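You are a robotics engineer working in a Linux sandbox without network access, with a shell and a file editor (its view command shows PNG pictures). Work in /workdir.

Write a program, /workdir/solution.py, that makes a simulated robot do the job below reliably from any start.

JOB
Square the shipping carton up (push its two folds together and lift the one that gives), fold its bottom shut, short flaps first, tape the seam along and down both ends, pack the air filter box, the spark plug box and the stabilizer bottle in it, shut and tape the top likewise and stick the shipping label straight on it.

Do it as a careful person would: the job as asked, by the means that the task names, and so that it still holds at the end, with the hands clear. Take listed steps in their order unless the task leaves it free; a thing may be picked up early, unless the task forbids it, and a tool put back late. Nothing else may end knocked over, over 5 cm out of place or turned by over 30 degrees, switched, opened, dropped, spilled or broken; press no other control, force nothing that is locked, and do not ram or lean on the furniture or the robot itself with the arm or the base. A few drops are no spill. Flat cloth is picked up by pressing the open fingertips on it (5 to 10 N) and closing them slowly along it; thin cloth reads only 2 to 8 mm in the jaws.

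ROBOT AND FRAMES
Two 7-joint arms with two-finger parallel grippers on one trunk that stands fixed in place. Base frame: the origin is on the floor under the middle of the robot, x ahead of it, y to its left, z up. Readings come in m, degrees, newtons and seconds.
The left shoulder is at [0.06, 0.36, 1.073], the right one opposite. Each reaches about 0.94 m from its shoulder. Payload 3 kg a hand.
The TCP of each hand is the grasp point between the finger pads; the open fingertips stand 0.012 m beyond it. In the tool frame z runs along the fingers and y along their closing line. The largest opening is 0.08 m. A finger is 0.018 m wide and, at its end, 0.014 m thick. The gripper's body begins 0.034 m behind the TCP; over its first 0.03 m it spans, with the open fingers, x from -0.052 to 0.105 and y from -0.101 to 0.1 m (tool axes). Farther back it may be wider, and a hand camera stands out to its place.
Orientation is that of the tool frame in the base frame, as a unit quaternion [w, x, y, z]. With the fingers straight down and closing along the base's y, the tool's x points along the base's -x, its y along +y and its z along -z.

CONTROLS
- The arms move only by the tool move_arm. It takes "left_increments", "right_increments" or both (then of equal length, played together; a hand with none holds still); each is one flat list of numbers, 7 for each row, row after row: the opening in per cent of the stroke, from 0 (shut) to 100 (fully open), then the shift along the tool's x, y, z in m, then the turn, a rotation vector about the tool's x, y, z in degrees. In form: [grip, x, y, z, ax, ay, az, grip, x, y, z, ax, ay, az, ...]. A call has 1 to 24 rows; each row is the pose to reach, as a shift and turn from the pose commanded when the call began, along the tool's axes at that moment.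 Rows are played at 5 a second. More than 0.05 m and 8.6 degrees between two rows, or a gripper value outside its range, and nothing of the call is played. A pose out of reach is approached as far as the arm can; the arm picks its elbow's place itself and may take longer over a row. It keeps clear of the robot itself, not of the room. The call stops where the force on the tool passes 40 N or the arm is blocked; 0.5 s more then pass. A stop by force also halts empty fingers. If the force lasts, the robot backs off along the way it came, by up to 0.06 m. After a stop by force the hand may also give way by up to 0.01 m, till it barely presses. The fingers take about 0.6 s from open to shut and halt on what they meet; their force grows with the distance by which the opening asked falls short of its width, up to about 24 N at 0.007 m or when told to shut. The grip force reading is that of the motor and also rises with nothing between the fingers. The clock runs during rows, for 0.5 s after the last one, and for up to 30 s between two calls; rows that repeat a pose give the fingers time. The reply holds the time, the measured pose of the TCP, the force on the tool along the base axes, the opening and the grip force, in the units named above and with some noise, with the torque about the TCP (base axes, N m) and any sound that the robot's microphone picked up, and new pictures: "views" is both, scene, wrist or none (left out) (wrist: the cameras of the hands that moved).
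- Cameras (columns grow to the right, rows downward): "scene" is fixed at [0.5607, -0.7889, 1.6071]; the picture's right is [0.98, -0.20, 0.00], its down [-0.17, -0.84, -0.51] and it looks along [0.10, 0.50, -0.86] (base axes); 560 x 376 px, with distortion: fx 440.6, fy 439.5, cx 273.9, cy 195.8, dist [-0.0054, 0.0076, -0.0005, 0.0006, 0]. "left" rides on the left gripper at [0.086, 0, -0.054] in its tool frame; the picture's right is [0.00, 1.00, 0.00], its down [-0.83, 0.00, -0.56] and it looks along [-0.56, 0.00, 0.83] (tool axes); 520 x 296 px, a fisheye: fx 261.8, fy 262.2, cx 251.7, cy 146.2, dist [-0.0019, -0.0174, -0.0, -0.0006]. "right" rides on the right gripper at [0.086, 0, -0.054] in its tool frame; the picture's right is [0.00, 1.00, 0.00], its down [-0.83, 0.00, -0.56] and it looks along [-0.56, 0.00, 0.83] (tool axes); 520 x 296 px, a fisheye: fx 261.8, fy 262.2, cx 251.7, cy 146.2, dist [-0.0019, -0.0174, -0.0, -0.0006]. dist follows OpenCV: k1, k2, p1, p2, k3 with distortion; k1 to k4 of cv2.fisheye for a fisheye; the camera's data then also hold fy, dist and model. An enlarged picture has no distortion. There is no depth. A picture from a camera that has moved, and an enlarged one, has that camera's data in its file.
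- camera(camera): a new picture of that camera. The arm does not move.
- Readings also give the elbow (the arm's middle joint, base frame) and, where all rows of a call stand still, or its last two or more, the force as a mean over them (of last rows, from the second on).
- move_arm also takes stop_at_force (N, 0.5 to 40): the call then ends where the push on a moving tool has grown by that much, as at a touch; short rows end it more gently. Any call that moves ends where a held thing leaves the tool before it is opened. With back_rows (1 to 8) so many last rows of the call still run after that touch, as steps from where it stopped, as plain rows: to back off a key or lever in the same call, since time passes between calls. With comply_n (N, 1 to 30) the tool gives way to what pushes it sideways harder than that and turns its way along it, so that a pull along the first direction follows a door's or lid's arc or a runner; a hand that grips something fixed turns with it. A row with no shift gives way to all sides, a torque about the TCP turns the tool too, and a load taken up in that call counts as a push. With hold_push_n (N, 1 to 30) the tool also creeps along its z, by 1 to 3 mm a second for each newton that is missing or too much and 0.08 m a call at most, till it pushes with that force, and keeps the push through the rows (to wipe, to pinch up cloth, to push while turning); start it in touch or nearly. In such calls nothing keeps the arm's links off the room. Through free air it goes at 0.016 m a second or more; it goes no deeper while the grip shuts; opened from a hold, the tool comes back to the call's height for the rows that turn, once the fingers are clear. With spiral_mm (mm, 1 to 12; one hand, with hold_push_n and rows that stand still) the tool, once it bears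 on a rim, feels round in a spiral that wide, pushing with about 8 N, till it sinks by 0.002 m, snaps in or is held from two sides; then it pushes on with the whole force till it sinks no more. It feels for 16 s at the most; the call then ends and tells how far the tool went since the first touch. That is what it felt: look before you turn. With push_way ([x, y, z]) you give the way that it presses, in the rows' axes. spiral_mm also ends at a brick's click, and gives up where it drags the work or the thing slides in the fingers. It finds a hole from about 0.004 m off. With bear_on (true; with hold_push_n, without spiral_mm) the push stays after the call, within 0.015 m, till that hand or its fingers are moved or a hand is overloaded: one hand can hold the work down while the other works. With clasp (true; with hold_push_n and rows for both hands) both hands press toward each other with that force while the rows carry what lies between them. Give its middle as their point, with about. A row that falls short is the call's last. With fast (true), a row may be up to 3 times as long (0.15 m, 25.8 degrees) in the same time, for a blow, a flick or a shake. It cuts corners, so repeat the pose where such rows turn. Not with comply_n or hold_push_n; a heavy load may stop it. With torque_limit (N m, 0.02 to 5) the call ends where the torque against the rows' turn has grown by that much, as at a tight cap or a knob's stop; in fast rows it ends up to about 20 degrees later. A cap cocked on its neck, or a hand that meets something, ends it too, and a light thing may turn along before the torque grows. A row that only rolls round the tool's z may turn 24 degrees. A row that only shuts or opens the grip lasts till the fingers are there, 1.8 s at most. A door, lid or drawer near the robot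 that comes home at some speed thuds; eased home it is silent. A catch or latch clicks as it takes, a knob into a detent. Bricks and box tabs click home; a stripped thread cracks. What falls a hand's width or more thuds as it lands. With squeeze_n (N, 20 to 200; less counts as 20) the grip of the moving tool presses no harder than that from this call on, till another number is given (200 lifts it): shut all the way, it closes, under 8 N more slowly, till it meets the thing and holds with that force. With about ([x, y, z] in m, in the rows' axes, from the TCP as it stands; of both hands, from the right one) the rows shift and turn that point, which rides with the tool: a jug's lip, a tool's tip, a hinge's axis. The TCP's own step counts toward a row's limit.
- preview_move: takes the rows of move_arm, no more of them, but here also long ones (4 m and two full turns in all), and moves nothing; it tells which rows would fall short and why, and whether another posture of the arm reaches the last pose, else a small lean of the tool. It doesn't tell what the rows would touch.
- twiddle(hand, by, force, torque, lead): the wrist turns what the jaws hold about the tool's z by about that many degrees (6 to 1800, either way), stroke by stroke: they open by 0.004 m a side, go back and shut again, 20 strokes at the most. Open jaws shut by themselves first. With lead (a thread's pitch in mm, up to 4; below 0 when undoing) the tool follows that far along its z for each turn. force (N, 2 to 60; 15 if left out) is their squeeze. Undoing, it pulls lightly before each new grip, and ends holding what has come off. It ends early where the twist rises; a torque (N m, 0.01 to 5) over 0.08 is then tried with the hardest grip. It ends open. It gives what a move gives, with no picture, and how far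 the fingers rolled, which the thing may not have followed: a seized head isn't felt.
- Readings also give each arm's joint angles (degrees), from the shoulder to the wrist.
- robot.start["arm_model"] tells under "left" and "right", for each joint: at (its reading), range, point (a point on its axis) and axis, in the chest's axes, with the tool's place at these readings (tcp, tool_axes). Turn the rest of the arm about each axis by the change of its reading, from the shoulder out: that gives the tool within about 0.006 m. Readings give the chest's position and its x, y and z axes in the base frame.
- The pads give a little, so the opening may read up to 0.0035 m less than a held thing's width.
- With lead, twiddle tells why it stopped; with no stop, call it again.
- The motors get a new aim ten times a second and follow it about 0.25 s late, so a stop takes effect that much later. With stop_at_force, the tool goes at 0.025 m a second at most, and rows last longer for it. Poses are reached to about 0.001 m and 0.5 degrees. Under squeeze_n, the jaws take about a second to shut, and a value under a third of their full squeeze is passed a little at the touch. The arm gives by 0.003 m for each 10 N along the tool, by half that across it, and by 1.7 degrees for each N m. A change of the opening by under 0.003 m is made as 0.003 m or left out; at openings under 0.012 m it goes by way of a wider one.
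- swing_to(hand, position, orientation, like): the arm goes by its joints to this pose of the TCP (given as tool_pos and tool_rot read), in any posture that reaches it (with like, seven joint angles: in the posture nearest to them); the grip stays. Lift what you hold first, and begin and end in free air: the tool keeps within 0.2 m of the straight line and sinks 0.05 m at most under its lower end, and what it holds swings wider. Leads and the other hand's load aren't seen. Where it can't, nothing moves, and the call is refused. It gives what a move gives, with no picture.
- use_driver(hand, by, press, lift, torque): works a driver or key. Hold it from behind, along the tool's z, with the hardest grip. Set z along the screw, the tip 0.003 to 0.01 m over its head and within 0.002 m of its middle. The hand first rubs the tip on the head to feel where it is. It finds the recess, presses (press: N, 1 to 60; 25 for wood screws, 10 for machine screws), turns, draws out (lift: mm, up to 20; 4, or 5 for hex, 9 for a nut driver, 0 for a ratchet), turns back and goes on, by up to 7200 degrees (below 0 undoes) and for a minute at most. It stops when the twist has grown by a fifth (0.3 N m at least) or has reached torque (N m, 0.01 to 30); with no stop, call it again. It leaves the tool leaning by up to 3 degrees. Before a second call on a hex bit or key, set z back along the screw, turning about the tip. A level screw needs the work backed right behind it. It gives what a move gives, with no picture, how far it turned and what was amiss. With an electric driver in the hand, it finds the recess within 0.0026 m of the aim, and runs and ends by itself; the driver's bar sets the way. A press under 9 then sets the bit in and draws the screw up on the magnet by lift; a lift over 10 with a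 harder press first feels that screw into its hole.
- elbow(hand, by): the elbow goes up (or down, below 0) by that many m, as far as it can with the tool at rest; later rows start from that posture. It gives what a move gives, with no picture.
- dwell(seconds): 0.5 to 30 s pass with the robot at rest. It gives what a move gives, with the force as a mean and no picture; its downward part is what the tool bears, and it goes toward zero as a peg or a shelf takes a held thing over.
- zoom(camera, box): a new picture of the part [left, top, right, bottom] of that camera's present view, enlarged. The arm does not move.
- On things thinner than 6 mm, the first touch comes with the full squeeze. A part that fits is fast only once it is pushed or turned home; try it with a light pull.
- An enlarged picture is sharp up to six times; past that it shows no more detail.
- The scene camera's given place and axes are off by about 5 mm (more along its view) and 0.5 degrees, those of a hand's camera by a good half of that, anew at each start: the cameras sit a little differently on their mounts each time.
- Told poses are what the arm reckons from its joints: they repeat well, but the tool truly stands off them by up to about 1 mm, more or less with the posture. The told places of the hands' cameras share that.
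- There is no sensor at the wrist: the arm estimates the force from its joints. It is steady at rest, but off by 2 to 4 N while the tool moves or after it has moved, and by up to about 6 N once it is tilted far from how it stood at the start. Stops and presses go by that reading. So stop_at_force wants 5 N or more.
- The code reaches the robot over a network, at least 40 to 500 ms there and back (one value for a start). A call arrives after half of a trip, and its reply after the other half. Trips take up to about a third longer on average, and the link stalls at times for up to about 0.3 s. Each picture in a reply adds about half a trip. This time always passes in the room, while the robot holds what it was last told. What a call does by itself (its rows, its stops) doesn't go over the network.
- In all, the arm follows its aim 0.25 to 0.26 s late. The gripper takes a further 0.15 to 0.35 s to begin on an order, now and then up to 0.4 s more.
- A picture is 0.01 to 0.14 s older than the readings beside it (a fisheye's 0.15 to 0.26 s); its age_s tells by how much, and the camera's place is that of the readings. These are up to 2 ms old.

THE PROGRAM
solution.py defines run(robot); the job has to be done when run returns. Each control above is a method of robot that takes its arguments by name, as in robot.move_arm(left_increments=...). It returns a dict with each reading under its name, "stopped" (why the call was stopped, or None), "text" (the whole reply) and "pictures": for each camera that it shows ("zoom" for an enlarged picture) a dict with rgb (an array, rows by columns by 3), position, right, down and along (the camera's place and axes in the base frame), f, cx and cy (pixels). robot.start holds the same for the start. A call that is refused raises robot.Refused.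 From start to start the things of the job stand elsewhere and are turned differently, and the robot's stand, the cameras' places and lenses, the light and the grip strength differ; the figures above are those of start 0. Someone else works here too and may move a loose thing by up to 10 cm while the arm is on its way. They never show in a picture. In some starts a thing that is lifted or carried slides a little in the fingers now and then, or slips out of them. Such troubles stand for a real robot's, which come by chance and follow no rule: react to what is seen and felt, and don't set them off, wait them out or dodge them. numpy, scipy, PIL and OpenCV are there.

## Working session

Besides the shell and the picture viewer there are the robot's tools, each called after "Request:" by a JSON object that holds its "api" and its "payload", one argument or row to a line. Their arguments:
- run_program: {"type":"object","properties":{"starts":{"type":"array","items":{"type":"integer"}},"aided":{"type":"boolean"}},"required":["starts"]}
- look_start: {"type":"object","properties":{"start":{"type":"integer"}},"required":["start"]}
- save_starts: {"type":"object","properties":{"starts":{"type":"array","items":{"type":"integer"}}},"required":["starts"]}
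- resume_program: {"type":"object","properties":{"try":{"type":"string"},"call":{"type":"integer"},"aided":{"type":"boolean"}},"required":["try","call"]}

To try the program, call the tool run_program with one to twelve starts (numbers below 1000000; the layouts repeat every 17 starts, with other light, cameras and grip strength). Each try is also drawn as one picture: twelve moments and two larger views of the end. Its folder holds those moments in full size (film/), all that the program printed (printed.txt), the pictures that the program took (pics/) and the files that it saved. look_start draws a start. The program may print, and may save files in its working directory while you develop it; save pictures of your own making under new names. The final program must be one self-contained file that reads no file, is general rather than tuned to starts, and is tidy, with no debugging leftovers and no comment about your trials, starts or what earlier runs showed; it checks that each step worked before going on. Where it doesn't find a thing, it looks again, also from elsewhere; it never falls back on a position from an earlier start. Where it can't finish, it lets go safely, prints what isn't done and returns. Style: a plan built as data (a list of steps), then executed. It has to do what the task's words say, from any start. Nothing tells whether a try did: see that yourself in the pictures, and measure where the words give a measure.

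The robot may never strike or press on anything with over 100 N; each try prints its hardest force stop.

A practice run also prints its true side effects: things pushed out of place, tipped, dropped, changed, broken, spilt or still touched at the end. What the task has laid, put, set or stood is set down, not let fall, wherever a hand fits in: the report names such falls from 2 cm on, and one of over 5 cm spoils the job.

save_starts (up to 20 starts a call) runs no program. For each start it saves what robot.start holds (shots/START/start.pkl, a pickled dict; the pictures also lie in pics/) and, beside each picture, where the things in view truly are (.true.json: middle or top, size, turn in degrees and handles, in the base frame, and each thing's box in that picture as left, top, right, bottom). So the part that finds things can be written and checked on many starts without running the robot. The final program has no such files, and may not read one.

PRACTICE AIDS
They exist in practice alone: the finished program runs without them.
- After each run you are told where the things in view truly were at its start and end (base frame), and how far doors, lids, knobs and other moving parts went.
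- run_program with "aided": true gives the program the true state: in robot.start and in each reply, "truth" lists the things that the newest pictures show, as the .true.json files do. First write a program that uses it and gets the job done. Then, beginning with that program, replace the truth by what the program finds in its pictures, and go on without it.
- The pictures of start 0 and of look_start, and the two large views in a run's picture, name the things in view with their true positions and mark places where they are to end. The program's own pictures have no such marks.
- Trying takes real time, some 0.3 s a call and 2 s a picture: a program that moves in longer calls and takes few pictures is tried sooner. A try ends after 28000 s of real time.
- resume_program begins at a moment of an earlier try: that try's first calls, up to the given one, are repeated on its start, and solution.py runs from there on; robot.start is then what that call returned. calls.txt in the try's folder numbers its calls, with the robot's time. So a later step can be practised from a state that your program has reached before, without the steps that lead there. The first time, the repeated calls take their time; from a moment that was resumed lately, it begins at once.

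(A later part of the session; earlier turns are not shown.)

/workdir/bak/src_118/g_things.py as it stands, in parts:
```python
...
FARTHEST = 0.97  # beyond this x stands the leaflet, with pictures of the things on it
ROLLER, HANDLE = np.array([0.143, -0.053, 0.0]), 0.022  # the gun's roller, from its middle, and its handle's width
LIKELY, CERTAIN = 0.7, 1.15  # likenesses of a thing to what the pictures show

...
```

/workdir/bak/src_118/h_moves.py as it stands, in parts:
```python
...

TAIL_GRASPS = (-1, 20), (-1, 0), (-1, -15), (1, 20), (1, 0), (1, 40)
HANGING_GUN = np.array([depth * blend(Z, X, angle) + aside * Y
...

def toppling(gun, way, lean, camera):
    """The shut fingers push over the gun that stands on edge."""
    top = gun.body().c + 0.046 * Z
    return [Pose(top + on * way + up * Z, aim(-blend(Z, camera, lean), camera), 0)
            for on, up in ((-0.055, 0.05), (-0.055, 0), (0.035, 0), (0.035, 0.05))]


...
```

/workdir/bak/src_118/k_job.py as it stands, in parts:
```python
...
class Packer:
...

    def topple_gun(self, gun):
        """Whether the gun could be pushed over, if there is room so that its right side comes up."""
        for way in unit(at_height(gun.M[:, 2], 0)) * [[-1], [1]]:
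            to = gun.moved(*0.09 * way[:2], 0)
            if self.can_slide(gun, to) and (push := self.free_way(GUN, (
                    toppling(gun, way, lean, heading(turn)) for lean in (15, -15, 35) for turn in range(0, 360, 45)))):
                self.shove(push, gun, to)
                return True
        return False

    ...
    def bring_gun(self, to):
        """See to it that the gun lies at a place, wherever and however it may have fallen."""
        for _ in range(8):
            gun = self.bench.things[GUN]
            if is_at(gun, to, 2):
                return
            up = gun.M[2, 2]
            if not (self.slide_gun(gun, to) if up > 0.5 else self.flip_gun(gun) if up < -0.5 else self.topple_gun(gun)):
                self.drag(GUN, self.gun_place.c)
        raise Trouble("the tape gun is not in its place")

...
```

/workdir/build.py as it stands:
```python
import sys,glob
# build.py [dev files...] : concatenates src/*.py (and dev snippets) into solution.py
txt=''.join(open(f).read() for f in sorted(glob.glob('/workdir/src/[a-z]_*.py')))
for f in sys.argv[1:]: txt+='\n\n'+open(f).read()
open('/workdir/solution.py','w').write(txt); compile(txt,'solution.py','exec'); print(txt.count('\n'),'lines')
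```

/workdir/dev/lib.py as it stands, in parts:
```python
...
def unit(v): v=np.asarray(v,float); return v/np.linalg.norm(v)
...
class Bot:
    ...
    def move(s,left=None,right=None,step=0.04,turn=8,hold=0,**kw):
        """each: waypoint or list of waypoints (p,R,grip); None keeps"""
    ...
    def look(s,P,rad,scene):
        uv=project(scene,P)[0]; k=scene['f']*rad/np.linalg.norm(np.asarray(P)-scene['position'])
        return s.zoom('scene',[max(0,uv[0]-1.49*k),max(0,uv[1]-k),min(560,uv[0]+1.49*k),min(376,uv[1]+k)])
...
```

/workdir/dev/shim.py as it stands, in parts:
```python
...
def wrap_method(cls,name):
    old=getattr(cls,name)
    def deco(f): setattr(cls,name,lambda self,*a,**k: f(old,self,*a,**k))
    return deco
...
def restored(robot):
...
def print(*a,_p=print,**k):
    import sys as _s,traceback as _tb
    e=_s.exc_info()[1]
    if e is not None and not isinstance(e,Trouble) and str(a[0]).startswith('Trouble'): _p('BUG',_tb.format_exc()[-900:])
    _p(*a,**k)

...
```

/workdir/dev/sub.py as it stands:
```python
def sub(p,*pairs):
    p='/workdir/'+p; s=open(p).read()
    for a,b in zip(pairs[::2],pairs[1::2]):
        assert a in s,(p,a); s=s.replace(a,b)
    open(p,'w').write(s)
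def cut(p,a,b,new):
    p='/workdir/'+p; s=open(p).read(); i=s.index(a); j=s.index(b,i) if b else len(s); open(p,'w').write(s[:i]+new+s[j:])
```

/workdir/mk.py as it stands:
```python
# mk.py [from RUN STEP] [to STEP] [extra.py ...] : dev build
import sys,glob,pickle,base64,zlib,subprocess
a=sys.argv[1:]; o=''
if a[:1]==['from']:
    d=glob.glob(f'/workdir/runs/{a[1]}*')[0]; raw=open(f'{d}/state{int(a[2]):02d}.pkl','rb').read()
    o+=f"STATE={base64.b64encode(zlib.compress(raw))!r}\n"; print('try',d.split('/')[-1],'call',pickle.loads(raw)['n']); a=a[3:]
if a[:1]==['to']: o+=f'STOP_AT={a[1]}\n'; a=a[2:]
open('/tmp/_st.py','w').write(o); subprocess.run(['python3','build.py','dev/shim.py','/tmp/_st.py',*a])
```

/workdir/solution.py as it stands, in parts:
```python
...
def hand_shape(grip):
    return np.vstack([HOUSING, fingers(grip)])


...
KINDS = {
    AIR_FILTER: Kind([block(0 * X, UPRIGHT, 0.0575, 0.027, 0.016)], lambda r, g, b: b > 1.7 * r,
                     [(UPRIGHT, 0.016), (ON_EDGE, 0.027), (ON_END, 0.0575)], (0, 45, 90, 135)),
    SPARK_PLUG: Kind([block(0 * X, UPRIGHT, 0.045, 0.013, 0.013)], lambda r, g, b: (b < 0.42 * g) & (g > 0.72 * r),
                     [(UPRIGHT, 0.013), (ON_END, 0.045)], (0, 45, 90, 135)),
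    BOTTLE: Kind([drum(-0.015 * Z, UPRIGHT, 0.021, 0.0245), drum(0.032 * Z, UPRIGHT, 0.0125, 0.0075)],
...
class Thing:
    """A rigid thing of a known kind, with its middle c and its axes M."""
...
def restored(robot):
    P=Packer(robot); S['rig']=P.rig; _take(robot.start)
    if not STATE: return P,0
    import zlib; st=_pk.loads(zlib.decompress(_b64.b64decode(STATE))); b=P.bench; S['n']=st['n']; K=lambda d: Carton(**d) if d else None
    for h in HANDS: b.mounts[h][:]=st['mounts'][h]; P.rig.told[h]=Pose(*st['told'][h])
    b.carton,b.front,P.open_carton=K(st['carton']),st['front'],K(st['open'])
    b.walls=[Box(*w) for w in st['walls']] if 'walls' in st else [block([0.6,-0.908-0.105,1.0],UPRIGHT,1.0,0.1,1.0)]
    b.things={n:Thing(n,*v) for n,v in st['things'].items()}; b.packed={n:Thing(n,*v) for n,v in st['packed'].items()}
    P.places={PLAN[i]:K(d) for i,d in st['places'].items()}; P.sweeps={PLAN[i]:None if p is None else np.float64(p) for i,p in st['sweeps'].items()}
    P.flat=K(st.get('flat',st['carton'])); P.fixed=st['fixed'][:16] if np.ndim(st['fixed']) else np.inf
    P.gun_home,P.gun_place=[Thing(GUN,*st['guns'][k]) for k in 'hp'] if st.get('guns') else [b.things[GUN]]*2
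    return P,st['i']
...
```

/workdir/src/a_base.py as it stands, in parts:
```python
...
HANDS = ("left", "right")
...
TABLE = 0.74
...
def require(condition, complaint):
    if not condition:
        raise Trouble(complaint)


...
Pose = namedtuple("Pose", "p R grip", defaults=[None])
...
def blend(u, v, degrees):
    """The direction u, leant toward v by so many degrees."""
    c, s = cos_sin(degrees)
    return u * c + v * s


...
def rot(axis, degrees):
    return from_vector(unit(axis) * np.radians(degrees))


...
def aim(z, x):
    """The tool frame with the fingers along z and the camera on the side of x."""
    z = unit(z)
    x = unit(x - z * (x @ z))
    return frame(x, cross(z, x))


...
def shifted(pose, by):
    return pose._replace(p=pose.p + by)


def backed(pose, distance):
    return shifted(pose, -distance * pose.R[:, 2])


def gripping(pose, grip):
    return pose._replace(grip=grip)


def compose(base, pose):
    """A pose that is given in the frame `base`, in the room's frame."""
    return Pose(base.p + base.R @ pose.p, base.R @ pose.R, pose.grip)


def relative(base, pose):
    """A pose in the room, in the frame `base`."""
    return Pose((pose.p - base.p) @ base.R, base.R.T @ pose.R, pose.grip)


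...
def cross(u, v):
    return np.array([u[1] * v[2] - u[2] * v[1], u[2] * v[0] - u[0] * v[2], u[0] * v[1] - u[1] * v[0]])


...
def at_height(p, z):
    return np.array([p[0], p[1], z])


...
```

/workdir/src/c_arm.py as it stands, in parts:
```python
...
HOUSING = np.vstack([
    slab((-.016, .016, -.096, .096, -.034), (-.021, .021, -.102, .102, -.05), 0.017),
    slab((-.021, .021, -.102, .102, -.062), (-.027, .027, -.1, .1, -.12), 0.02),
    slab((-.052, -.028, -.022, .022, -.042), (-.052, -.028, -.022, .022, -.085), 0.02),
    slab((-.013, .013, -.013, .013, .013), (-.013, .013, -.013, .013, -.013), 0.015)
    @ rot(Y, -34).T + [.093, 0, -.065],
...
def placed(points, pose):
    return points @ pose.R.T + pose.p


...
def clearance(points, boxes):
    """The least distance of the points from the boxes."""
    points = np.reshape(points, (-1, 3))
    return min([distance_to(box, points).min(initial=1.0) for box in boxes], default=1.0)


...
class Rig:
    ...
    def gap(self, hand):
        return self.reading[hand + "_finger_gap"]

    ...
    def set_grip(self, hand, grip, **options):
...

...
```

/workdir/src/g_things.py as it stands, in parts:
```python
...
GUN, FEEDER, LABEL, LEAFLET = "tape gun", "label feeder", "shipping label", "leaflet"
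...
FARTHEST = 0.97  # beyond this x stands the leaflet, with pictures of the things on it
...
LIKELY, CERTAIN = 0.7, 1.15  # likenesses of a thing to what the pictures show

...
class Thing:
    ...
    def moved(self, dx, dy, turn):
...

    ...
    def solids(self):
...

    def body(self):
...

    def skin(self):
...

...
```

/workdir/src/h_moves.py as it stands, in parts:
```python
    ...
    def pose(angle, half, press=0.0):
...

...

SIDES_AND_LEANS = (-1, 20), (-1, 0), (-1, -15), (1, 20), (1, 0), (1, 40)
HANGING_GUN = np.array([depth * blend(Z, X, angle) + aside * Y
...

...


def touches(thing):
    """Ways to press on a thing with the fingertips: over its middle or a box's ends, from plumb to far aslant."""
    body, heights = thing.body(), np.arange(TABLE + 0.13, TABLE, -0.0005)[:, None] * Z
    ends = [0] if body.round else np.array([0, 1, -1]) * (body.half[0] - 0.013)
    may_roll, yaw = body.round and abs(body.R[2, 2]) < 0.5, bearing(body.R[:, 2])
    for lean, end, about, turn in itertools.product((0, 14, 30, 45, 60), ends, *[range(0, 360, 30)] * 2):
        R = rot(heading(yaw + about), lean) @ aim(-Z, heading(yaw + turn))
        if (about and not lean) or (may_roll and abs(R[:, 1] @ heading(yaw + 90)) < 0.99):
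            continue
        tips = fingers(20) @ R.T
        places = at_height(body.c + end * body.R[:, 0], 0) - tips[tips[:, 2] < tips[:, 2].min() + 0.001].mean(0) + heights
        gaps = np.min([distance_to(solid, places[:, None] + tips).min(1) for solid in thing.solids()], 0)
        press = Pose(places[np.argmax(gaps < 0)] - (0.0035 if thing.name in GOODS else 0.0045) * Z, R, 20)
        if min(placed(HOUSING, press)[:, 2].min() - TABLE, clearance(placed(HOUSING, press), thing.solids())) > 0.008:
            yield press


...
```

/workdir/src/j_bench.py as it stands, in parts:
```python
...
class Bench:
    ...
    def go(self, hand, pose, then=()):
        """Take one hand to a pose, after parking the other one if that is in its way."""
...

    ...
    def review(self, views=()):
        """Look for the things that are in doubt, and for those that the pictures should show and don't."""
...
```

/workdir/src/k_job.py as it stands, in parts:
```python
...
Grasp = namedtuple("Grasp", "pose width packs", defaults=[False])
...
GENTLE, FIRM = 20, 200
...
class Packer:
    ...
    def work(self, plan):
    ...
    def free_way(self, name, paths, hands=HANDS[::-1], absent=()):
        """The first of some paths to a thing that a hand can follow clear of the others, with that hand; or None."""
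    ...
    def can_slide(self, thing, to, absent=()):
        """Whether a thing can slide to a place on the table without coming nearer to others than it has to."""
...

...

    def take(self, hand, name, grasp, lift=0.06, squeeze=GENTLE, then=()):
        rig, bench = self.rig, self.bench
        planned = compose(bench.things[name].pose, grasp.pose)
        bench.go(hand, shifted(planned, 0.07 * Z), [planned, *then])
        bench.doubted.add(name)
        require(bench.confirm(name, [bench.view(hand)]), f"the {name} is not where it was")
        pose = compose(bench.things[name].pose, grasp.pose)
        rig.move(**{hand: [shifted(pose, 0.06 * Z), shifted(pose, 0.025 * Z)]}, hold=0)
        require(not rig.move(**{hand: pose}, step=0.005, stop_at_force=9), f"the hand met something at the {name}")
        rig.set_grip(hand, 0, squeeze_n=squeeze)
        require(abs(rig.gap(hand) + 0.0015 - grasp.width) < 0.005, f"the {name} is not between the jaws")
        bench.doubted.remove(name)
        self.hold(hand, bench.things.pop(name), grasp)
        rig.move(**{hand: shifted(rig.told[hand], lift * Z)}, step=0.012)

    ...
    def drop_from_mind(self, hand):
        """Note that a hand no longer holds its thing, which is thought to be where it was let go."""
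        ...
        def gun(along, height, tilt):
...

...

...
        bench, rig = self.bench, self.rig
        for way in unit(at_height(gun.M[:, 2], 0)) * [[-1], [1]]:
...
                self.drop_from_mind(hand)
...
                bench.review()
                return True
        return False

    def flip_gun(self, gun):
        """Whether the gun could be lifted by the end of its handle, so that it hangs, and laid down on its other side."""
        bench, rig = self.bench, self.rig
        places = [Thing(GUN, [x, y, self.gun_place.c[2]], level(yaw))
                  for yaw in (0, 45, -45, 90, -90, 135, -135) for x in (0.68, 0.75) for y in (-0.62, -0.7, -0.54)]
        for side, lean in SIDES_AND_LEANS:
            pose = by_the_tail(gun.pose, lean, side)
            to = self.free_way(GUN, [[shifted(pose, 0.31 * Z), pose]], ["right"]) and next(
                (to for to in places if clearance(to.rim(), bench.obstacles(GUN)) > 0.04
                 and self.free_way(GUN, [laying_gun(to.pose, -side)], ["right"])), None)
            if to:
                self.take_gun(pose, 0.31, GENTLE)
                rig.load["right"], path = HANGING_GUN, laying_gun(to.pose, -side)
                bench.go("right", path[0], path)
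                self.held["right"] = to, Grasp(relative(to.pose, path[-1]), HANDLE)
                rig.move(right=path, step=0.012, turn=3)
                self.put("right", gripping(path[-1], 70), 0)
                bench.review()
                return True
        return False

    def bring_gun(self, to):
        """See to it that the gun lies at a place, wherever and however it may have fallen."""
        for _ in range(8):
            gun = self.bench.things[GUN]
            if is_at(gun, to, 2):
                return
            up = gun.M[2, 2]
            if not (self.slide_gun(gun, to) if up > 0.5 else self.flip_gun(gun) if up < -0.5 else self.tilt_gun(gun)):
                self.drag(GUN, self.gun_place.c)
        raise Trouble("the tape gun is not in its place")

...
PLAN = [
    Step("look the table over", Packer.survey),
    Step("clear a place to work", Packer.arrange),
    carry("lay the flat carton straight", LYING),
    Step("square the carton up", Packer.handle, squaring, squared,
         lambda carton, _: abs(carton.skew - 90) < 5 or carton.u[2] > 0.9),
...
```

Request:
{"api": "resume_program", "payload": {
  "try": "118_start86",
  "call": 466
}}

```text
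start 86: the program ran to its end; ended at 3672 s after 526 calls; force stops 1, the hardest at 40 N; side effects: none; picture: runs/120_start86/film.png
truly, at the start (base frame, m): shipping carton middle [0.689, -0.224, 0.742], turned -74.0 degrees; air filter box middle [0.647, 0.08, 0.756], turned 89.0 degrees; shipping carton inside top [0.647, -0.236, 0.818], turned -74.0 degrees; spark plug box middle [0.762, 0.009, 0.753], turned 80.0 degrees; stabilizer bottle middle [0.728, 0.122, 0.779], turned 100.0 degrees; shipping label middle [0.866, 0.068, 0.815], turned -92.0 degrees; shipping carton left bottom flap middle [0.598, -0.213, 0.748], turned to 0.0 degrees (shut 90.0, open 0.0); shipping carton front bottom flap middle [0.604, -0.248, 0.742], turned to 0.0 degrees (shut 90.0, open 0.0); shipping carton left wall middle [0.68, -0.19, 0.748], turned to 2.0 degrees (shut 90.0, open 0.0); shipping carton back bottom flap middle [0.644, -0.392, 0.751], turned to 0.0 degrees (shut 90.0, open 0.0); shipping carton right bottom flap middle [0.657, -0.425, 0.744], turned to -0.0 degrees (shut 90.0, open 0.0); shipping carton back wall middle [0.73, -0.368, 0.751], turned to 178.0 degrees (shut 90.0, open 0.0); shipping carton left top flap middle [0.762, -0.167, 0.748], turned to 0.0 degrees (shut 90.0, open 0.0); shipping carton right wall middle [0.739, -0.403, 0.744], turned to 2.0 degrees (shut 90.0, open 0.0); shipping carton front top flap middle [0.775, -0.2, 0.742], turned to 0.0 degrees (shut 90.0, open 0.0); shipping carton back top flap middle [0.815, -0.345, 0.751], turned to 0.0 degrees (shut 90.0, open 0.0)
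truly, at the end (base frame, m): shipping carton middle [0.652, -0.153, 0.792], turned 6.0 degrees; shipping label middle [0.656, -0.194, 0.845], turned -84.0 degrees; pawl block middle [0.69, 0.515, 0.748], turned -90.0 degrees
truly, parts that move: shipping carton left bottom flap turns from 90 (shut) to 0 (open) degrees: 0 at the start, 0 to 140.8 on the way, 89.7 at the end; shipping carton front bottom flap turns from 90 (shut) to 0 (open) degrees: 0 at the start, -1.6 to 90.3 on the way, 90 at the end; shipping carton left wall turns from 90 (shut) to 0 (open) degrees: 2 at the start, 2 to 135 on the way, 89.9 at the end; shipping carton back bottom flap turns from 90 (shut) to 0 (open) degrees: 0 at the start, -0.7 to 90.3 on the way, 90 at the end; shipping carton right bottom flap turns from 90 (shut) to 0 (open) degrees: -0 at the start, -0 to 140.8 on the way, 89.7 at the end; shipping carton back wall turns from 90 (shut) to 0 (open) degrees: 178 at the start, 45 to 178 on the way, 90.1 at the end; shipping carton left top flap turns from 90 (shut) to 0 (open) degrees: 0 at the start, -83.2 to 141.2 on the way, 90 at the end; shipping carton right wall turns from 90 (shut) to 0 (open) degrees: 2 at the start, 2 to 135 on the way, 89.9 at the end
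right asked [-89.8   5.3] got [-31.8   1.7] up 0.0 0.0
shove 5 right asked [89.1 13. ] got [55.3  3.4] up 0.0 0.0
shove 5 right asked [-88.3  17.4] got [-46.7   6.6] up 0.0 0.0
Trouble with 'put the tape gun back': the tape gun is not in its place
shove 5 right asked [89.5  9.9] got [30.8  2.6] up 0.0 0.0
shove 5 right asked [-89.5   9.7] got [-30.9   2.5] up 0.0 0.0
shove 5 right asked [89.6  8.4] got [32.2  1.6] up 0.0 0.0
shove 5 right asked [-89.4  10.1] got [-30.8   2.7] up 0.0 0.0
shove 5 right asked [89.6  8.1] got [32.1  2. ] up 0.0 0.0
shove 5 right asked [-89.4  10.6] got [-30.5   3.1] up 0.0 0.0
shove 5 right asked [89.7  7.3] got [55.5  1.1] up 0.0 0.0
shove 5 right asked [-87.1  22.7] got [-44.3   8.6] up 0.0 0.0
Trouble with 'put the tape gun back': the tape gun is not in its place
shove 5 right asked [-89.9  -3.3] got [-33.   -1.3] up 0.0 0.0
shove 5 right asked [87.8 19.9] got [32.5  5. ] up 0.0 0.0
shove 5 right asked [-90.  -1.] got [-33.1  -1.2] up 0.0 0.0
shove 5 right asked [87.8 19.9] got [32.5  5.1] up 0.0 0.0
shove 5 right asked [-90.   -1.3] got [-32.9  -1.8] up 0.0 0.0
shove 5 right asked [87.9 19.4] got [54.9  6.3] up 0.0 0.0
shove 5 right asked [-89.4  10.6] got [-46.5   2.3] up 0.0 0.0
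shove 5 right asked [88.5 16.2] got [55.2  3.9] up 0.0 0.0
Trouble with 'put the tape gun back': the tape gun is not in its place
shove 5 right asked [-88.7  15.2] got [-31.7   4.9] up 0.0 0.0
shove 5 right asked [-90.   -1.6] got [-33.   -2.2] up 0.0 0.0
shove 5 right asked [87.8 19.8] got [33.1  5.6] up 0.0 0.0
shove 5 right asked [-90.   -0.5] got [-32.4  -1.7] up 0.0 0.0
shove 5 right asked [88.  18.8] got [33.1  5.2] up 0.0 0.0
shove 5 right asked [-90.  -0.] got [-31.5  -0.6] up 0.0 0.0
shove 5 right asked [88.3 17.6] got [51.5  5.7] up 0.0 0.0
shove 5 right asked [ 89.3 -10.9] got [49.5 -9. ] up 0.0 0.0
Trouble with 'put the tape gun back': the tape gun is not in its place
shove 5 right asked [ 81.8 -37.5] got [ 31.9 -16.2] up 0.0 0.0
shove 5 right asked [-70.9  55.4] got [-32.3  23.3] up 0.0 0.0
shove 5 right asked [ 82.8 -35.3] got [ 33.  -15.4] up 0.0 0.0
shove 5 right asked [-72.5  53.4] got [-31.   20.4] up 0.0 0.0
shove 5 right asked [ 83.4 -33.8] got [ 49.1 -22.6] up 0.0 0.0
Trouble with 'put the tape gun back': the right arm stopped short (stopped in row 15 (right hand): the force on the tool passed its limit at 40 N (the readings are from after the stop); the commanded pose is now the measured one)
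Not done: put the tape gun back
```

```bash
cd /workdir && grep -n -B6 -A3 "STOP" runs/120_start86/log.txt | cut -c1-200 | tail -14; python3 - <<'E'
exec(open('dev/sub.py').read())
cut('src/h_moves.py','def toppling(','def touches(','''def tilting(gun, way, lean, side):
    """The hand takes the gun that stands on edge by its roll, tilts it past its balance and draws off."""
    ahead, roll = unit(at_height(gun.M[:, 0], 0)), gun.body()
    up, edge = blend(Z, -ahead, lean), at_height(roll.c + roll.half[2] * way, TABLE)
    arc = [Pose(edge + tilt @ (roll.c + 0.037 * up - edge), tilt @ aim(-up, side * ahead), 100)
           for tilt in (rot(np.cross(Z, way), angle) for angle in range(0, 51, 10))]
    return arc + [backed(arc[-1], 0.05)]


''')
cut('src/k_job.py','    def topple_gun(','    def flip_gun(','''    def tilt_gun(self, gun):
        """Whether the gun could be tilted onto its side; if there is room, so that its right side comes up."""
        bench, rig = self.bench, self.rig
        for way in unit(at_height(gun.M[:, 2], 0)) * [[-1], [1]]:
            to, paths = gun.moved(*0.08 * way[:2], 0), (tilting(gun, way, lean, side) for side, lean in SIDES_AND_LEANS)
            if self.can_slide(gun, to) and (found := self.free_way(GUN, (
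                    path for path in paths if clearance(placed(HOUSING, path[0]), gun.solids()) > 0.015))):
                hand, (upright, *arc, away) = found
                self.take(hand, GUN, Grasp(relative(gun.pose, upright), ROLL), 0, GENTLE, arc)
                rig.move(**{hand: [gripping(pose, 0) for pose in arc]}, turn=2.5)
                rig.set_grip(hand, 100)
                self.drop_from_mind(hand)
                bench.things[GUN] = to
                rig.move(**{hand: away}, step=0.005, hold=3)
                bench.review()
                return True
        return False

''')
for f in 'src/h_moves.py','src/k_job.py':
    t=open(f).read().replace('TAIL_GRASPS','SIDES_AND_LEANS').replace('self.topple_gun','self.tilt_gun'); open(f,'w').write(t)
sub('src/g_things.py','''ROLLER, HANDLE = np.array([0.143, -0.053, 0.0]), 0.022  # the gun's roller, from its middle, and its handle's width
''','''ROLLER = np.array([0.143, -0.053, 0.0])  # the gun's roller, from its middle
HANDLE, ROLL = 0.022, 0.053  # the widths of the gun's handle and of its roll
''')
E
grep -n "def tilting" -A12 src/h_moves.py | tail -5;  grep -n "def flip_gun" src/k_job.py; grep -c "\bROLL\b" src/*.py; cat > /tmp/exp.py <<'E'
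for _n in 'tilt_gun','flip_gun','slide_gun':
    @wrap_method(Packer,_n)
    def _(old,self,gun,*a,_n=_n):
        r=old(self,gun,*a); t=self.bench.things[GUN]; print(_n,r,gun.c.round(3),t.c.round(3),'up',gun.M[2,2].round(1),t.M[2,2].round(1)); return r
ATTEMPTS=2
def run(robot):
    P,i=restored(robot); b=P.bench
    for h in HANDS: P.rig.told[h]=P.rig.pose(h)._replace(grip=100); b.mounts[h][:]=0
    b.doubted|={GUN,FEEDER}; b.review(); b.look(b.carton); P.fixed=b.things[FEEDER].skin()
    P.work(PLAN[i:i+1])
E
python3 mk.py from 099_start52 23 /tmp/exp.py
```

```text
64-[869 3294s]    look [0.5] 0.5 3 c[ 0.6571 -0.2252  0.7922] a[1.  0.1 0. ] yaw5.6 u[0. 0. 1.] skew91 fl[90. 90. 90. 90.] 
65-[878 3322s]    sought  tape gun c[ 0.7582 -0.5094  0.786 ] yaw52
66-[886 3364s]    sought  tape gun c[ 0.7259 -0.4861  0.786 ] yaw67
67-[896 3411s]    sought  tape gun c[ 0.7588 -0.5014  0.786 ] yaw54
68-[904 3452s]    sought  tape gun c[ 0.7278 -0.4811  0.786 ] yaw68
69-[914 3500s]    sought  tape gun c[ 0.777  -0.5036  0.786 ] yaw49
70:[916 3526s]    STOP stopped in row 15 (right hand): the force on the tool passed its limit at 40 N (the readings are from after the stop); the commanded pose is now the measured one [array([-0., -1
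71-[916 3526s]    TROUBLE the right arm stopped short (stopped in row 15 (right hand): the force on the tool passed its limit at 40 N (the readings are from after the stop); the commanded pose is now 
72-[916 3526s]    recover
73-[922 3537s]    sought  tape gun c[ 0.7688 -0.4976  0.786 ] yaw52
261-
262-def touches(thing):
263-    """Ways to press on a thing with the fingertips: over its middle or a box's ends, from plumb to far aslant."""
264-    body, heights = thing.body(), np.arange(TABLE + 0.13, TABLE, -0.0005)[:, None] * Z
265-    ends = [0] if body.round else np.array([0, 1, -1]) * (body.half[0] - 0.013)
511:    def flip_gun(self, gun):
src/a_base.py:0
src/c_arm.py:0
src/d_carton.py:0
src/f_sight.py:0
src/g_things.py:1
src/h_moves.py:0
src/i_places.py:0
src/j_bench.py:0
src/k_job.py:1
2608 lines
try 099_start52 call 435
```

Request:
{"api": "resume_program", "payload": {
  "try": "118_start86",
  "call": 466
}}

```text
start 86: the program ran to its end; ended at 1295 s after 37 calls; force stops 0; side effects: none; picture: runs/121_start86/film.png
truly, at the start (base frame, m): shipping carton middle [0.689, -0.224, 0.742], turned -74.0 degrees; air filter box middle [0.647, 0.08, 0.756], turned 89.0 degrees; shipping carton inside top [0.647, -0.236, 0.818], turned -74.0 degrees; spark plug box middle [0.762, 0.009, 0.753], turned 80.0 degrees; stabilizer bottle middle [0.728, 0.122, 0.779], turned 100.0 degrees; shipping label middle [0.866, 0.068, 0.815], turned -92.0 degrees; shipping carton left bottom flap middle [0.598, -0.213, 0.748], turned to 0.0 degrees (shut 90.0, open 0.0); shipping carton front bottom flap middle [0.604, -0.248, 0.742], turned to 0.0 degrees (shut 90.0, open 0.0); shipping carton left wall middle [0.68, -0.19, 0.748],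 turned to 2.0 degrees (shut 90.0, open 0.0); shipping carton back bottom flap middle [0.644, -0.392, 0.751], turned to 0.0 degrees (shut 90.0, open 0.0); shipping carton right bottom flap middle [0.657, -0.425, 0.744], turned to -0.0 degrees (shut 90.0, open 0.0); shipping carton back wall middle [0.73, -0.368, 0.751], turned to 178.0 degrees (shut 90.0, open 0.0); shipping carton left top flap middle [0.762, -0.167, 0.748], turned to 0.0 degrees (shut 90.0, open 0.0); shipping carton right wall middle [0.739, -0.403, 0.744], turned to 2.0 degrees (shut 90.0, open 0.0); shipping carton front top flap middle [0.775, -0.2, 0.742], turned to 0.0 degrees (shut 90.0, open 0.0); shipping carton back top flap middle [0.815, -0.345, 0.751], turned to 0.0 degrees (shut 90.0, open 0.0)
truly, at the end (base frame, m): shipping carton middle [0.651, -0.153, 0.792], turned 6.0 degrees; shipping label middle [0.866, 0.068, 0.815], turned -92.0 degrees; shipping carton left top flap middle [0.585, -0.237, 0.839], turned to 90.0 degrees (shut 90.0, open 0.0); shipping carton back top flap middle [0.662, -0.268, 0.843], turned to 90.2 degrees (shut 90.0, open 0.0); shipping carton front top flap middle [0.655, -0.191, 0.843], turned to 90.3 degrees (shut 90.0, open 0.0); shipping carton back wall middle [0.666, -0.306, 0.792], turned to 90.1 degrees (shut 90.0, open 0.0); shipping carton left wall middle [0.547, -0.24, 0.792], turned to 89.9 degrees (shut 90.0, open 0.0); shipping carton right top flap middle [0.732, -0.222, 0.839], turned to 90.0 degrees (shut 90.0, open 0.0); shipping carton right wall middle [0.77, -0.219, 0.792], turned to 89.9 degrees (shut 90.0, open 0.0)
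truly, parts that move: shipping carton left bottom flap turns from 90 (shut) to 0 (open) degrees: 0 at the start, 0 to 140.8 on the way, 89.7 at the end; shipping carton front bottom flap turns from 90 (shut) to 0 (open) degrees: 0 at the start, -1.6 to 90.3 on the way, 90 at the end; shipping carton left wall turns from 90 (shut) to 0 (open) degrees: 2 at the start, 2 to 135 on the way, 89.9 at the end; shipping carton back bottom flap turns from 90 (shut) to 0 (open) degrees: 0 at the start, -0.7 to 90.3 on the way, 90 at the end; shipping carton right bottom flap turns from 90 (shut) to 0 (open) degrees: -0 at the start, -0 to 140.8 on the way, 89.7 at the end; shipping carton back wall turns from 90 (shut) to 0 (open) degrees: 178 at the start, 45 to 178 on the way, 90.1 at the end; shipping carton left top flap turns from 90 (shut) to 0 (open) degrees: 0 at the start, -83.2 to 141.2 on the way, 90 at the end; shipping carton right wall turns from 90 (shut) to 0 (open) degrees: 2 at the start, 2 to 135 on the way, 89.9 at the end
Trouble with 'put the tape gun back': the tape gun is not where it was
Trouble with 'put the tape gun back': the tape gun is not where it was
Not done: put the tape gun back
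```

```bash
cd /workdir && cp bak/solution_118.py solution.py; cut -c1-170 runs/121_start86/log.txt | head -20; sed -n '/    def likeness/,/^def is_taped/p' src/g_things.py | cut -c1-170 | head -100; python3 - <<'E'
import cv2,numpy as np,glob,os
P=sorted((int(os.path.basename(f).split('_')[0]),f) for f in glob.glob('runs/121_start86/pics/*right.png'))
ims=[]
for n,f in P[1:7]:
    im=cv2.imread(f); cv2.putText(im,str(n),(4,16),0,.55,(0,255,255),2); ims.append(im)
cv2.imwrite('v/a.png',np.vstack([np.hstack(ims[i:i+3]) for i in range(0,6,3)]))
E
```

```text
[439 1183s]    sought  label feeder c[0.863  0.0718 0.815 ] yaw-2
[443 1192s]    sought  tape gun c[ 0.8027 -0.6912  0.786 ] yaw21
[447 1217s]    look [0.5] 0.51 3 c[ 0.6573 -0.2259  0.7922] a[1.  0.1 0. ] yaw5.5 u[0. 0. 1.] skew91 fl[90. 90. 90. 90.] 
[447 1217s] == 23 put the tape gun back  cpu22
[447 1217s]    take right tape gun
[449 1222s]    confirm False 0.26 moved[0. 0. 0.] tape gun c[ 0.8027 -0.6912  0.786 ] yaw21
[449 1222s]    TROUBLE the tape gun is not where it was
[449 1222s]    recover
[455 1234s]    sought  tape gun c[ 0.8025 -0.6908  0.786 ] yaw21
[459 1255s]    look [0.5] 0.5 3 c[ 0.6572 -0.2254  0.7922] a[1.  0.1 0. ] yaw5.6 u[0. 0. 1.] skew90 fl[90. 90. 90. 90.] 
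[459 1255s]    take right tape gun
[461 1261s]    confirm False 0.20 moved[0. 0. 0.] tape gun c[ 0.8025 -0.6908  0.786 ] yaw21
[461 1261s]    TROUBLE the tape gun is not where it was
[461 1261s]    recover
[467 1272s]    sought  tape gun c[ 0.8026 -0.6905  0.786 ] yaw22
[472 1294s]    look [0.5] 0.5 3 c[ 0.6572 -0.2255  0.7922] a[1.  0.1 0. ] yaw5.6 u[0. 0. 1.] skew90 fl[90. 90. 90. 90.] 
    def likeness(self, views):
        """How well the pictures bear the thing out, by its outline and its colour: about 1.4 at best."""
        solids = self.solids()
        share, count = agreement(views, solids, 0.004)
        contrast, pixels = np.array([view.stands_out(solids[0], self.kind.paint) for view in views]).T
        return share * count / (count + 10) + contrast @ np.sqrt(pixels) / (np.sqrt(pixels).sum() + 1e-9)


def snapped(views, thing, spacing=0.004):
    """The thing shifted and turned a little, till it lies on the pictures' edges."""
    return thing.moved(*fit(views, lambda v: thing.moved(*v).solids(), [0, 0, 0], [0.01, 0.01, 6], spacing))


def best_of(matches):
    return max(matches, key=lambda match: match[0])


def find_nearby(views, thing):
    """The best match for a thing about where it is thought to be, and its likeness."""
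    matches = [snapped(views, thing.moved(*0.003 * way)) for way in (0 * X, X, -X, Y, -Y)]
    return best_of((match.likeness(views), match) for match in matches)


def find(name, views, places, base=TABLE):
    """The best match for a thing near any of the places, and its likeness; off the table, only in its usual stance."""
    kind, matches = KINDS[name], [(0, None)]
    stances = kind.stances if base == TABLE else kind.stances[:1]
    size = np.ptp(Thing(name, 0 * X, UPRIGHT).skin(), axis=0).max()
    turns = np.linspace(-22.5, 22.5, int(size / 0.016) + 2)
    for (M, height), yaw, place in itertools.product(stances, kind.yaws, places):
        near = [view for view in views if view.sees(place + 0.02 * np.array([X, -X, Y, -Y])).sum() > 1]
        near = sorted(near, key=lambda view: np.linalg.norm(view.p - place))[:3]
        thing = Thing(name, at_height(place, base + height), level(yaw) @ M)
        if not near or (name == BOTTLE and M is UPRIGHT and yaw) or (name == GUN and best_of(matches)[0] > CERTAIN):
            continue
        for shift in scan(near, thing.solids(), thing.c, kind.span, turns, 1 + (size > 0.2), 0.005, size / 20):
            match = snapped(near, thing.moved(*shift))
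            matches.append((match.likeness(near), match))
    return best_of(matches)


def find_propped(name, views, places):
    """The best match for a thing that leans on something near any of the places, and its likeness."""
    kind, matches = KINDS[name], [(0, None)]
    tilts = [angle * axis[:2] for angle in (-40, -20, 20, 40) for axis in (X, Y)]
    for (M, _), tilt, yaw, place in itertools.product(kind.stances, tilts, kind.yaws, places):
        thing = Thing(name, place, M).tilted(*tilt).moved(0, 0, yaw)
        thing = thing.moved(*scan(views, thing.solids(), thing.c, kind.span + 0.02, range(-20, 21, 8), 1, 0.008)[0])
        matches.append((thing.likeness(views), thing))
    for _, thing in sorted(matches[1:], key=lambda match: -match[0])[:30]:
        for _ in range(2):
            v = fit(views, lambda v: thing.moved(*v[:3]).tilted(*v[3:]).solids(), np.zeros(5), [0.01, 0.01, 8, 8, 8], 0.004)
            thing = thing.moved(*v[:3]).tilted(*v[3:])
        matches.append((thing.likeness(views), thing))
    return best_of(matches)


def coloured_places(name, views, base=TABLE):
    """The places within the arms' reach that show a thing's colour."""
    kind, places = KINDS[name], []
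    for view in views:
        for spot in view.spots(kind.paint, base + kind.stances[0][1]):
            if 0.5 < spot[0] < FARTHEST and -1.0 < spot[1] < 0.35 and all(np.linalg.norm(spot - place) > 0.03 for place in places):
                places.append(spot)
    return places


def table_front(views):
    """The x of the table's front edge."""
    edge = block([0.54, -0.25, TABLE], UPRIGHT, 0.0002, 0.45, 0.0002)
    return edge.c[0] + scan(views, [edge], edge.c, (0.1, 0), np.arange(-5, 5.1, 0.5), 1, 0.003)[0][0]


def right_wall(views):
    """The wall at the table's right end, where the wood's warm colour gives way to grey."""
    ys = np.arange(-0.7, -1.12, -0.004)
    grid, warmth = np.array(list(itertools.product(np.arange(0.62, 0.9, 0.01), ys, [TABLE]))), []
    for view in views:
        r, _, b = view.lookup(view.rgb, view.project(grid)).T
        warmth.append(np.ma.array((r - b) / (r + b + 10), mask=~view.sees(grid)).reshape(-1, len(ys)))
    profile = np.ma.median(np.ma.vstack(warmth), 0)
    end = ys[np.argmax(profile < profile.min() + 0.11)]
    return block([0.6, min(end, -0.8) - 0.105, 1.0], UPRIGHT, 1.0, 0.1, 1.0)


def flap_angle(views, carton, k):
    """The angle at which the pictures show a flap; of two that they bear out alike, the one nearer to what is thought."""
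    solids, scores = carton.solids(), {}
    for angle in range(-75, 103 if k in SHORT else 88, 3):
        solids[4 + k] = carton.flap_panel(k, angle)
        scores[angle] = (sum((view.support(*view.outline(solids, 0.008, [4 + k])[2:]) - CHANCE).sum() for view in views)
                         - 0.25 * min(abs(angle - carton.flaps[k]), 50))
    return max(scores, key=scores.get)


def fitted_carton(views, carton):
    """The carton as the pictures show it, if it is nearly as given, and how well they bear it out."""
    def varied(v):
        changed = carton.moved(*v[:3]).changed(skew=carton.skew + v[3], flaps=carton.flaps + flaps_free * v[4:])
        return changed.posed(changed.c, changed.M)
```

View /workdir/v/a.png

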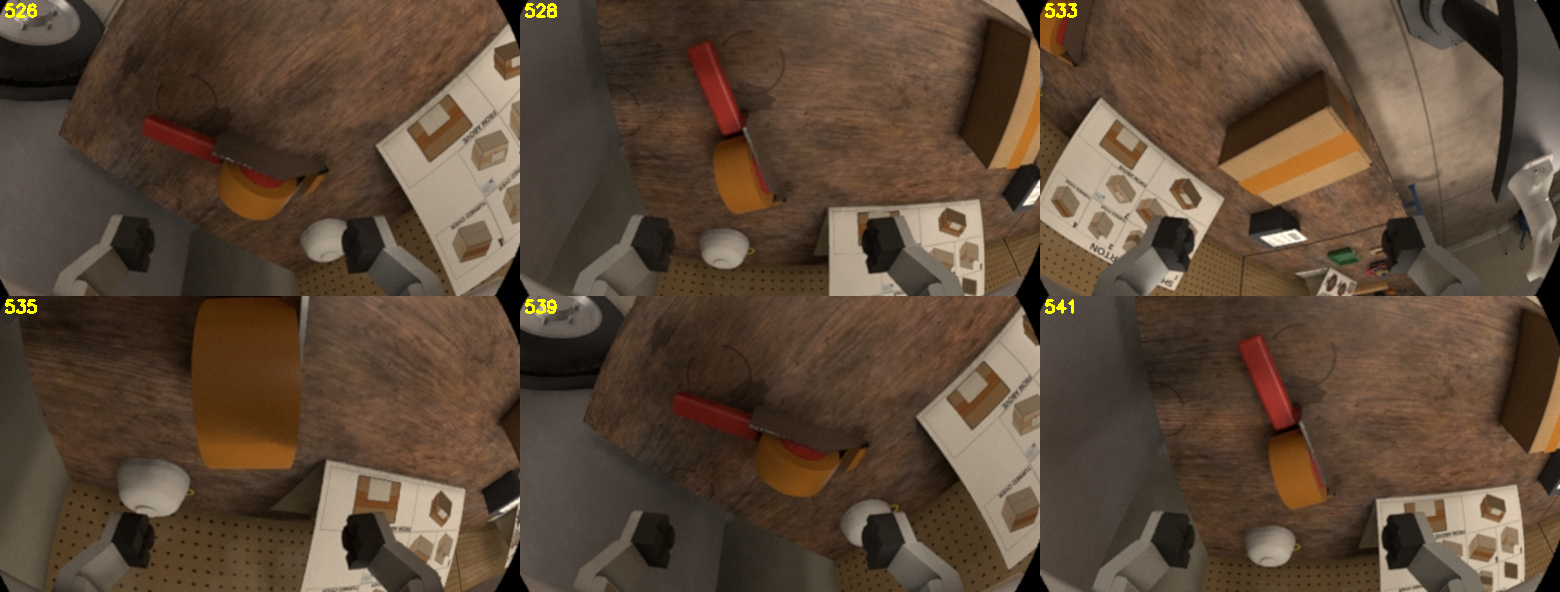

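```bash
cd /workdir && python3 - <<'E'
exec(open('dev/sub.py').read())
sub('src/k_job.py','''    def take(self, hand, name, grasp, lift=0.06, squeeze=GENTLE, then=()):
''','''    def close_on(self, hand, name, pose, width, squeeze):
        """Bring a hand down to a pose and shut its jaws on a thing of some width."""
        rig = self.rig
        rig.move(**{hand: [shifted(pose, 0.06 * Z), shifted(pose, 0.025 * Z)]}, hold=0)
        require(not rig.move(**{hand: pose}, step=0.005, stop_at_force=9), f"the hand met something at the {name}")
        rig.set_grip(hand, 0, squeeze_n=squeeze)
        require(abs(rig.gap(hand) + 0.0015 - width) < 0.005, f"the {name} is not between the jaws")

    def take(self, hand, name, grasp, lift=0.06, squeeze=GENTLE, then=()):
''','''        pose = compose(bench.things[name].pose, grasp.pose)
        rig.move(**{hand: [shifted(pose, 0.06 * Z), shifted(pose, 0.025 * Z)]}, hold=0)
        require(not rig.move(**{hand: pose}, step=0.005, stop_at_force=9), f"the hand met something at the {name}")
        rig.set_grip(hand, 0, squeeze_n=squeeze)
        require(abs(rig.gap(hand) + 0.0015 - grasp.width) < 0.005, f"the {name} is not between the jaws")
''','''        self.close_on(hand, name, compose(bench.things[name].pose, grasp.pose), grasp.width, squeeze)
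''','''                self.take(hand, GUN, Grasp(relative(gun.pose, upright), ROLL), 0, GENTLE, arc)
''','''                bench.go(hand, shifted(upright, 0.07 * Z), [upright, *arc])
                bench.doubted.add(GUN)
                self.close_on(hand, GUN, upright, ROLL, GENTLE)
''','''                self.drop_from_mind(hand)
                bench.things[GUN] = to
''','''                bench.things[GUN] = to
''')
E
python3 mk.py from 099_start52 23 /tmp/exp.py
```

```text
2613 lines
try 099_start52 call 435
```

Request:
{"api": "resume_program", "payload": {
  "try": "118_start86",
  "call": 466
}}

```text
start 86: the program ran to its end; ended at 1270 s after 33 calls; force stops 0; side effects: none; picture: runs/122_start86/film.png
truly, at the start (base frame, m): shipping carton middle [0.689, -0.224, 0.742], turned -74.0 degrees; air filter box middle [0.647, 0.08, 0.756], turned 89.0 degrees; shipping carton inside top [0.647, -0.236, 0.818], turned -74.0 degrees; spark plug box middle [0.762, 0.009, 0.753], turned 80.0 degrees; stabilizer bottle middle [0.728, 0.122, 0.779], turned 100.0 degrees; shipping label middle [0.866, 0.068, 0.815], turned -92.0 degrees; shipping carton left bottom flap middle [0.598, -0.213, 0.748], turned to 0.0 degrees (shut 90.0, open 0.0); shipping carton front bottom flap middle [0.604, -0.248, 0.742], turned to 0.0 degrees (shut 90.0, open 0.0); shipping carton left wall middle [0.68, -0.19, 0.748], turned to 2.0 degrees (shut 90.0, open 0.0); shipping carton back bottom flap middle [0.644, -0.392, 0.751], turned to 0.0 degrees (shut 90.0, open 0.0); shipping carton right bottom flap middle [0.657, -0.425, 0.744], turned to -0.0 degrees (shut 90.0, open 0.0); shipping carton back wall middle [0.73, -0.368,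 0.751], turned to 178.0 degrees (shut 90.0, open 0.0); shipping carton left top flap middle [0.762, -0.167, 0.748], turned to 0.0 degrees (shut 90.0, open 0.0); shipping carton right wall middle [0.739, -0.403, 0.744], turned to 2.0 degrees (shut 90.0, open 0.0); shipping carton front top flap middle [0.775, -0.2, 0.742], turned to 0.0 degrees (shut 90.0, open 0.0); shipping carton back top flap middle [0.815, -0.345, 0.751], turned to 0.0 degrees (shut 90.0, open 0.0)
truly, at the end (base frame, m): shipping carton middle [0.651, -0.153, 0.792], turned 6.0 degrees; shipping label middle [0.866, 0.068, 0.815], turned -92.0 degrees; red tape gun middle [0.797, -0.643, 0.769], turned 11.0 degrees; shipping carton front top flap middle [0.655, -0.191, 0.843], turned to 90.3 degrees (shut 90.0, open 0.0); shipping carton left top flap middle [0.585, -0.237, 0.839], turned to 90.0 degrees (shut 90.0, open 0.0); shipping carton left wall middle [0.547, -0.24, 0.792], turned to 89.9 degrees (shut 90.0, open 0.0); shipping carton back top flap middle [0.662, -0.268, 0.843], turned to 90.2 degrees (shut 90.0, open 0.0); shipping carton right top flap middle [0.732, -0.222, 0.839], turned to 90.0 degrees (shut 90.0, open 0.0); shipping carton back wall middle [0.666, -0.306, 0.792], turned to 90.1 degrees (shut 90.0, open 0.0); shipping carton back bottom flap middle [0.662, -0.268, 0.742], turned to 90.0 degrees (shut 90.0, open 0.0); shipping carton right wall middle [0.77, -0.219, 0.792], turned to 89.9 degrees (shut 90.0, open 0.0)
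truly, parts that move: shipping carton left bottom flap turns from 90 (shut) to 0 (open) degrees: 0 at the start, 0 to 0 on the way, 0 at the end; shipping carton front bottom flap turns from 90 (shut) to 0 (open) degrees: 0 at the start, 0 to 0 on the way, 0 at the end; shipping carton left wall turns from 90 (shut) to 0 (open) degrees: 2 at the start, 2 to 89.9 on the way, 89.9 at the end; shipping carton back bottom flap turns from 90 (shut) to 0 (open) degrees: 0 at the start, 0 to 90 on the way, 90 at the end; shipping carton right bottom flap turns from 90 (shut) to 0 (open) degrees: -0 at the start, -0 to -0 on the way, -0 at the end; shipping carton back wall turns from 90 (shut) to 0 (open) degrees: 178 at the start, 90.1 to 178 on the way, 90.1 at the end; shipping carton left top flap turns from 90 (shut) to 0 (open) degrees: 0 at the start, 0 to 90 on the way, 90 at the end; shipping carton right wall turns from 90 (shut) to 0 (open) degrees: 2 at the start, 2 to 89.9 on the way, 89.9 at the end
tilt_gun True [ 0.803 -0.691  0.786] [ 0.783 -0.633  0.769] up 0.0 1.0
slide_gun True [ 0.783 -0.633  0.769] [ 0.796 -0.644  0.769] up 1.0 1.0
Done.
```

```bash
cd /workdir && awk '$1>=495 && $1<=502' runs/118_start86/calls.txt | tr '\n' ';'; python3 build.py; python3 - <<'E'
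exec(open('solution.py').read())
for M,h in KINDS[GUN].stances[2:]:
    gun=Thing(GUN,[.72,-.6,TABLE+h],M); way=-unit(at_height(gun.M[:,2],0))
    print([(s,l,round(clearance(placed(HOUSING,tilting(gun,way,l,s)[0]),gun.solids()),3),round(min(placed(hand_shape(100),p)[:,2].min() for p in tilting(gun,way,l,s))-TABLE,3)) for s,l in SIDES_AND_LEANS].__repr__().replace('np.float64',''))
E
python3 mk.py from 099_start52 23 /tmp/exp.py
```

```text
495 1311.5 s move_arm;496 1315.9 s move_arm;497 1319.9 s move_arm;498 1320.1 s camera;499 1323.2 s move_arm;500 1323.3 s camera;501 1346.4 s move_arm;502 1349.8 s move_arm;2475 lines
[(-1, 20, (0.017), (0.024)), (-1, 0, (0.018), (0.03)), (-1, -15, (0.017), (0.026)), (1, 20, (0.017), (0.024)), (1, 0, (0.018), (0.03)), (1, 40, (0.018), (0.013))]
[(-1, 20, (0.017), (0.019)), (-1, 0, (0.014), (0.025)), (-1, -15, (-0.006), (0.021)), (1, 20, (0.01), (0.019)), (1, 0, (-0.009), (0.025)), (1, 40, (0.014), (0.008))]
2613 lines
try 099_start52 call 435
```

Request:
{"api": "resume_program", "payload": {
  "try": "118_start86",
  "call": 499
}}

```text
start 86: the program ran to its end; ended at 1504 s after 49 calls; force stops 0; side effects: none; picture: runs/123_start86/film.png
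truly, at the start (base frame, m): shipping carton middle [0.689, -0.224, 0.742], turned -74.0 degrees; air filter box middle [0.647, 0.08, 0.756], turned 89.0 degrees; shipping carton inside top [0.647, -0.236, 0.818], turned -74.0 degrees; spark plug box middle [0.762, 0.009, 0.753], turned 80.0 degrees; stabilizer bottle middle [0.728, 0.122, 0.779], turned 100.0 degrees; shipping label middle [0.866, 0.068, 0.815], turned -92.0 degrees; shipping carton left bottom flap middle [0.598, -0.213, 0.748], turned to 0.0 degrees (shut 90.0, open 0.0); shipping carton front bottom flap middle [0.604, -0.248, 0.742], turned to 0.0 degrees (shut 90.0, open 0.0); shipping carton left wall middle [0.68, -0.19, 0.748], turned to 2.0 degrees (shut 90.0, open 0.0); shipping carton back bottom flap middle [0.644, -0.392, 0.751], turned to 0.0 degrees (shut 90.0, open 0.0); shipping carton right bottom flap middle [0.657, -0.425, 0.744], turned to -0.0 degrees (shut 90.0, open 0.0); shipping carton back wall middle [0.73, -0.368, 0.751], turned to 178.0 degrees (shut 90.0, open 0.0); shipping carton left top flap middle [0.762, -0.167, 0.748], turned to 0.0 degrees (shut 90.0, open 0.0); shipping carton right wall middle [0.739, -0.403, 0.744], turned to 2.0 degrees (shut 90.0, open 0.0); shipping carton front top flap middle [0.775, -0.2, 0.742], turned to 0.0 degrees (shut 90.0, open 0.0); shipping carton back top flap middle [0.815, -0.345, 0.751], turned to 0.0 degrees (shut 90.0, open 0.0)
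truly, at the end (base frame, m): shipping carton middle [0.651, -0.153, 0.792], turned 6.0 degrees; shipping carton inside top [0.658, -0.229, 0.748], turned 6.0 degrees; shipping label middle [0.866, 0.068, 0.815], turned -92.0 degrees; red tape gun middle [0.794, -0.644, 0.769], turned 11.0 degrees; shipping carton front top flap middle [0.655, -0.191, 0.843], turned to 90.3 degrees (shut 90.0, open 0.0); shipping carton left top flap middle [0.585, -0.237, 0.839], turned to 90.0 degrees (shut 90.0, open 0.0); shipping carton left wall middle [0.547, -0.24, 0.792], turned to 89.9 degrees (shut 90.0, open 0.0); shipping carton back top flap middle [0.662, -0.268, 0.843], turned to 90.2 degrees (shut 90.0, open 0.0); shipping carton right top flap middle [0.732, -0.222, 0.839], turned to 90.0 degrees (shut 90.0, open 0.0); shipping carton back wall middle [0.666, -0.306, 0.792], turned to 90.1 degrees (shut 90.0, open 0.0); shipping carton right wall middle [0.77, -0.219, 0.792], turned to 89.9 degrees (shut 90.0, open 0.0); shipping carton back bottom flap middle [0.662, -0.268, 0.742], turned to 90.0 degrees (shut 90.0, open 0.0)
truly, parts that move: shipping carton left bottom flap turns from 90 (shut) to 0 (open) degrees: 0 at the start, 0 to 0 on the way, 0 at the end; shipping carton front bottom flap turns from 90 (shut) to 0 (open) degrees: 0 at the start, 0 to 0 on the way, 0 at the end; shipping carton left wall turns from 90 (shut) to 0 (open) degrees: 2 at the start, 2 to 89.9 on the way, 89.9 at the end; shipping carton back bottom flap turns from 90 (shut) to 0 (open) degrees: 0 at the start, 0 to 90 on the way, 90 at the end; shipping carton right bottom flap turns from 90 (shut) to 0 (open) degrees: -0 at the start, -0 to -0 on the way, -0 at the end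; shipping carton back wall turns from 90 (shut) to 0 (open) degrees: 178 at the start, 90.1 to 178 on the way, 90.1 at the end; shipping carton left top flap turns from 90 (shut) to 0 (open) degrees: 0 at the start, 0 to 90 on the way, 90 at the end; shipping carton right wall turns from 90 (shut) to 0 (open) degrees: 2 at the start, 2 to 89.9 on the way, 89.9 at the end
tilt_gun False [ 0.606 -0.585  0.786] [ 0.606 -0.585  0.786] up 0.0 0.0
tilt_gun True [ 0.717 -0.664  0.786] [ 0.658 -0.655  0.769] up 0.0 1.0
slide_gun True [ 0.658 -0.655  0.769] [ 0.796 -0.644  0.769] up 1.0 1.0
Done.
```

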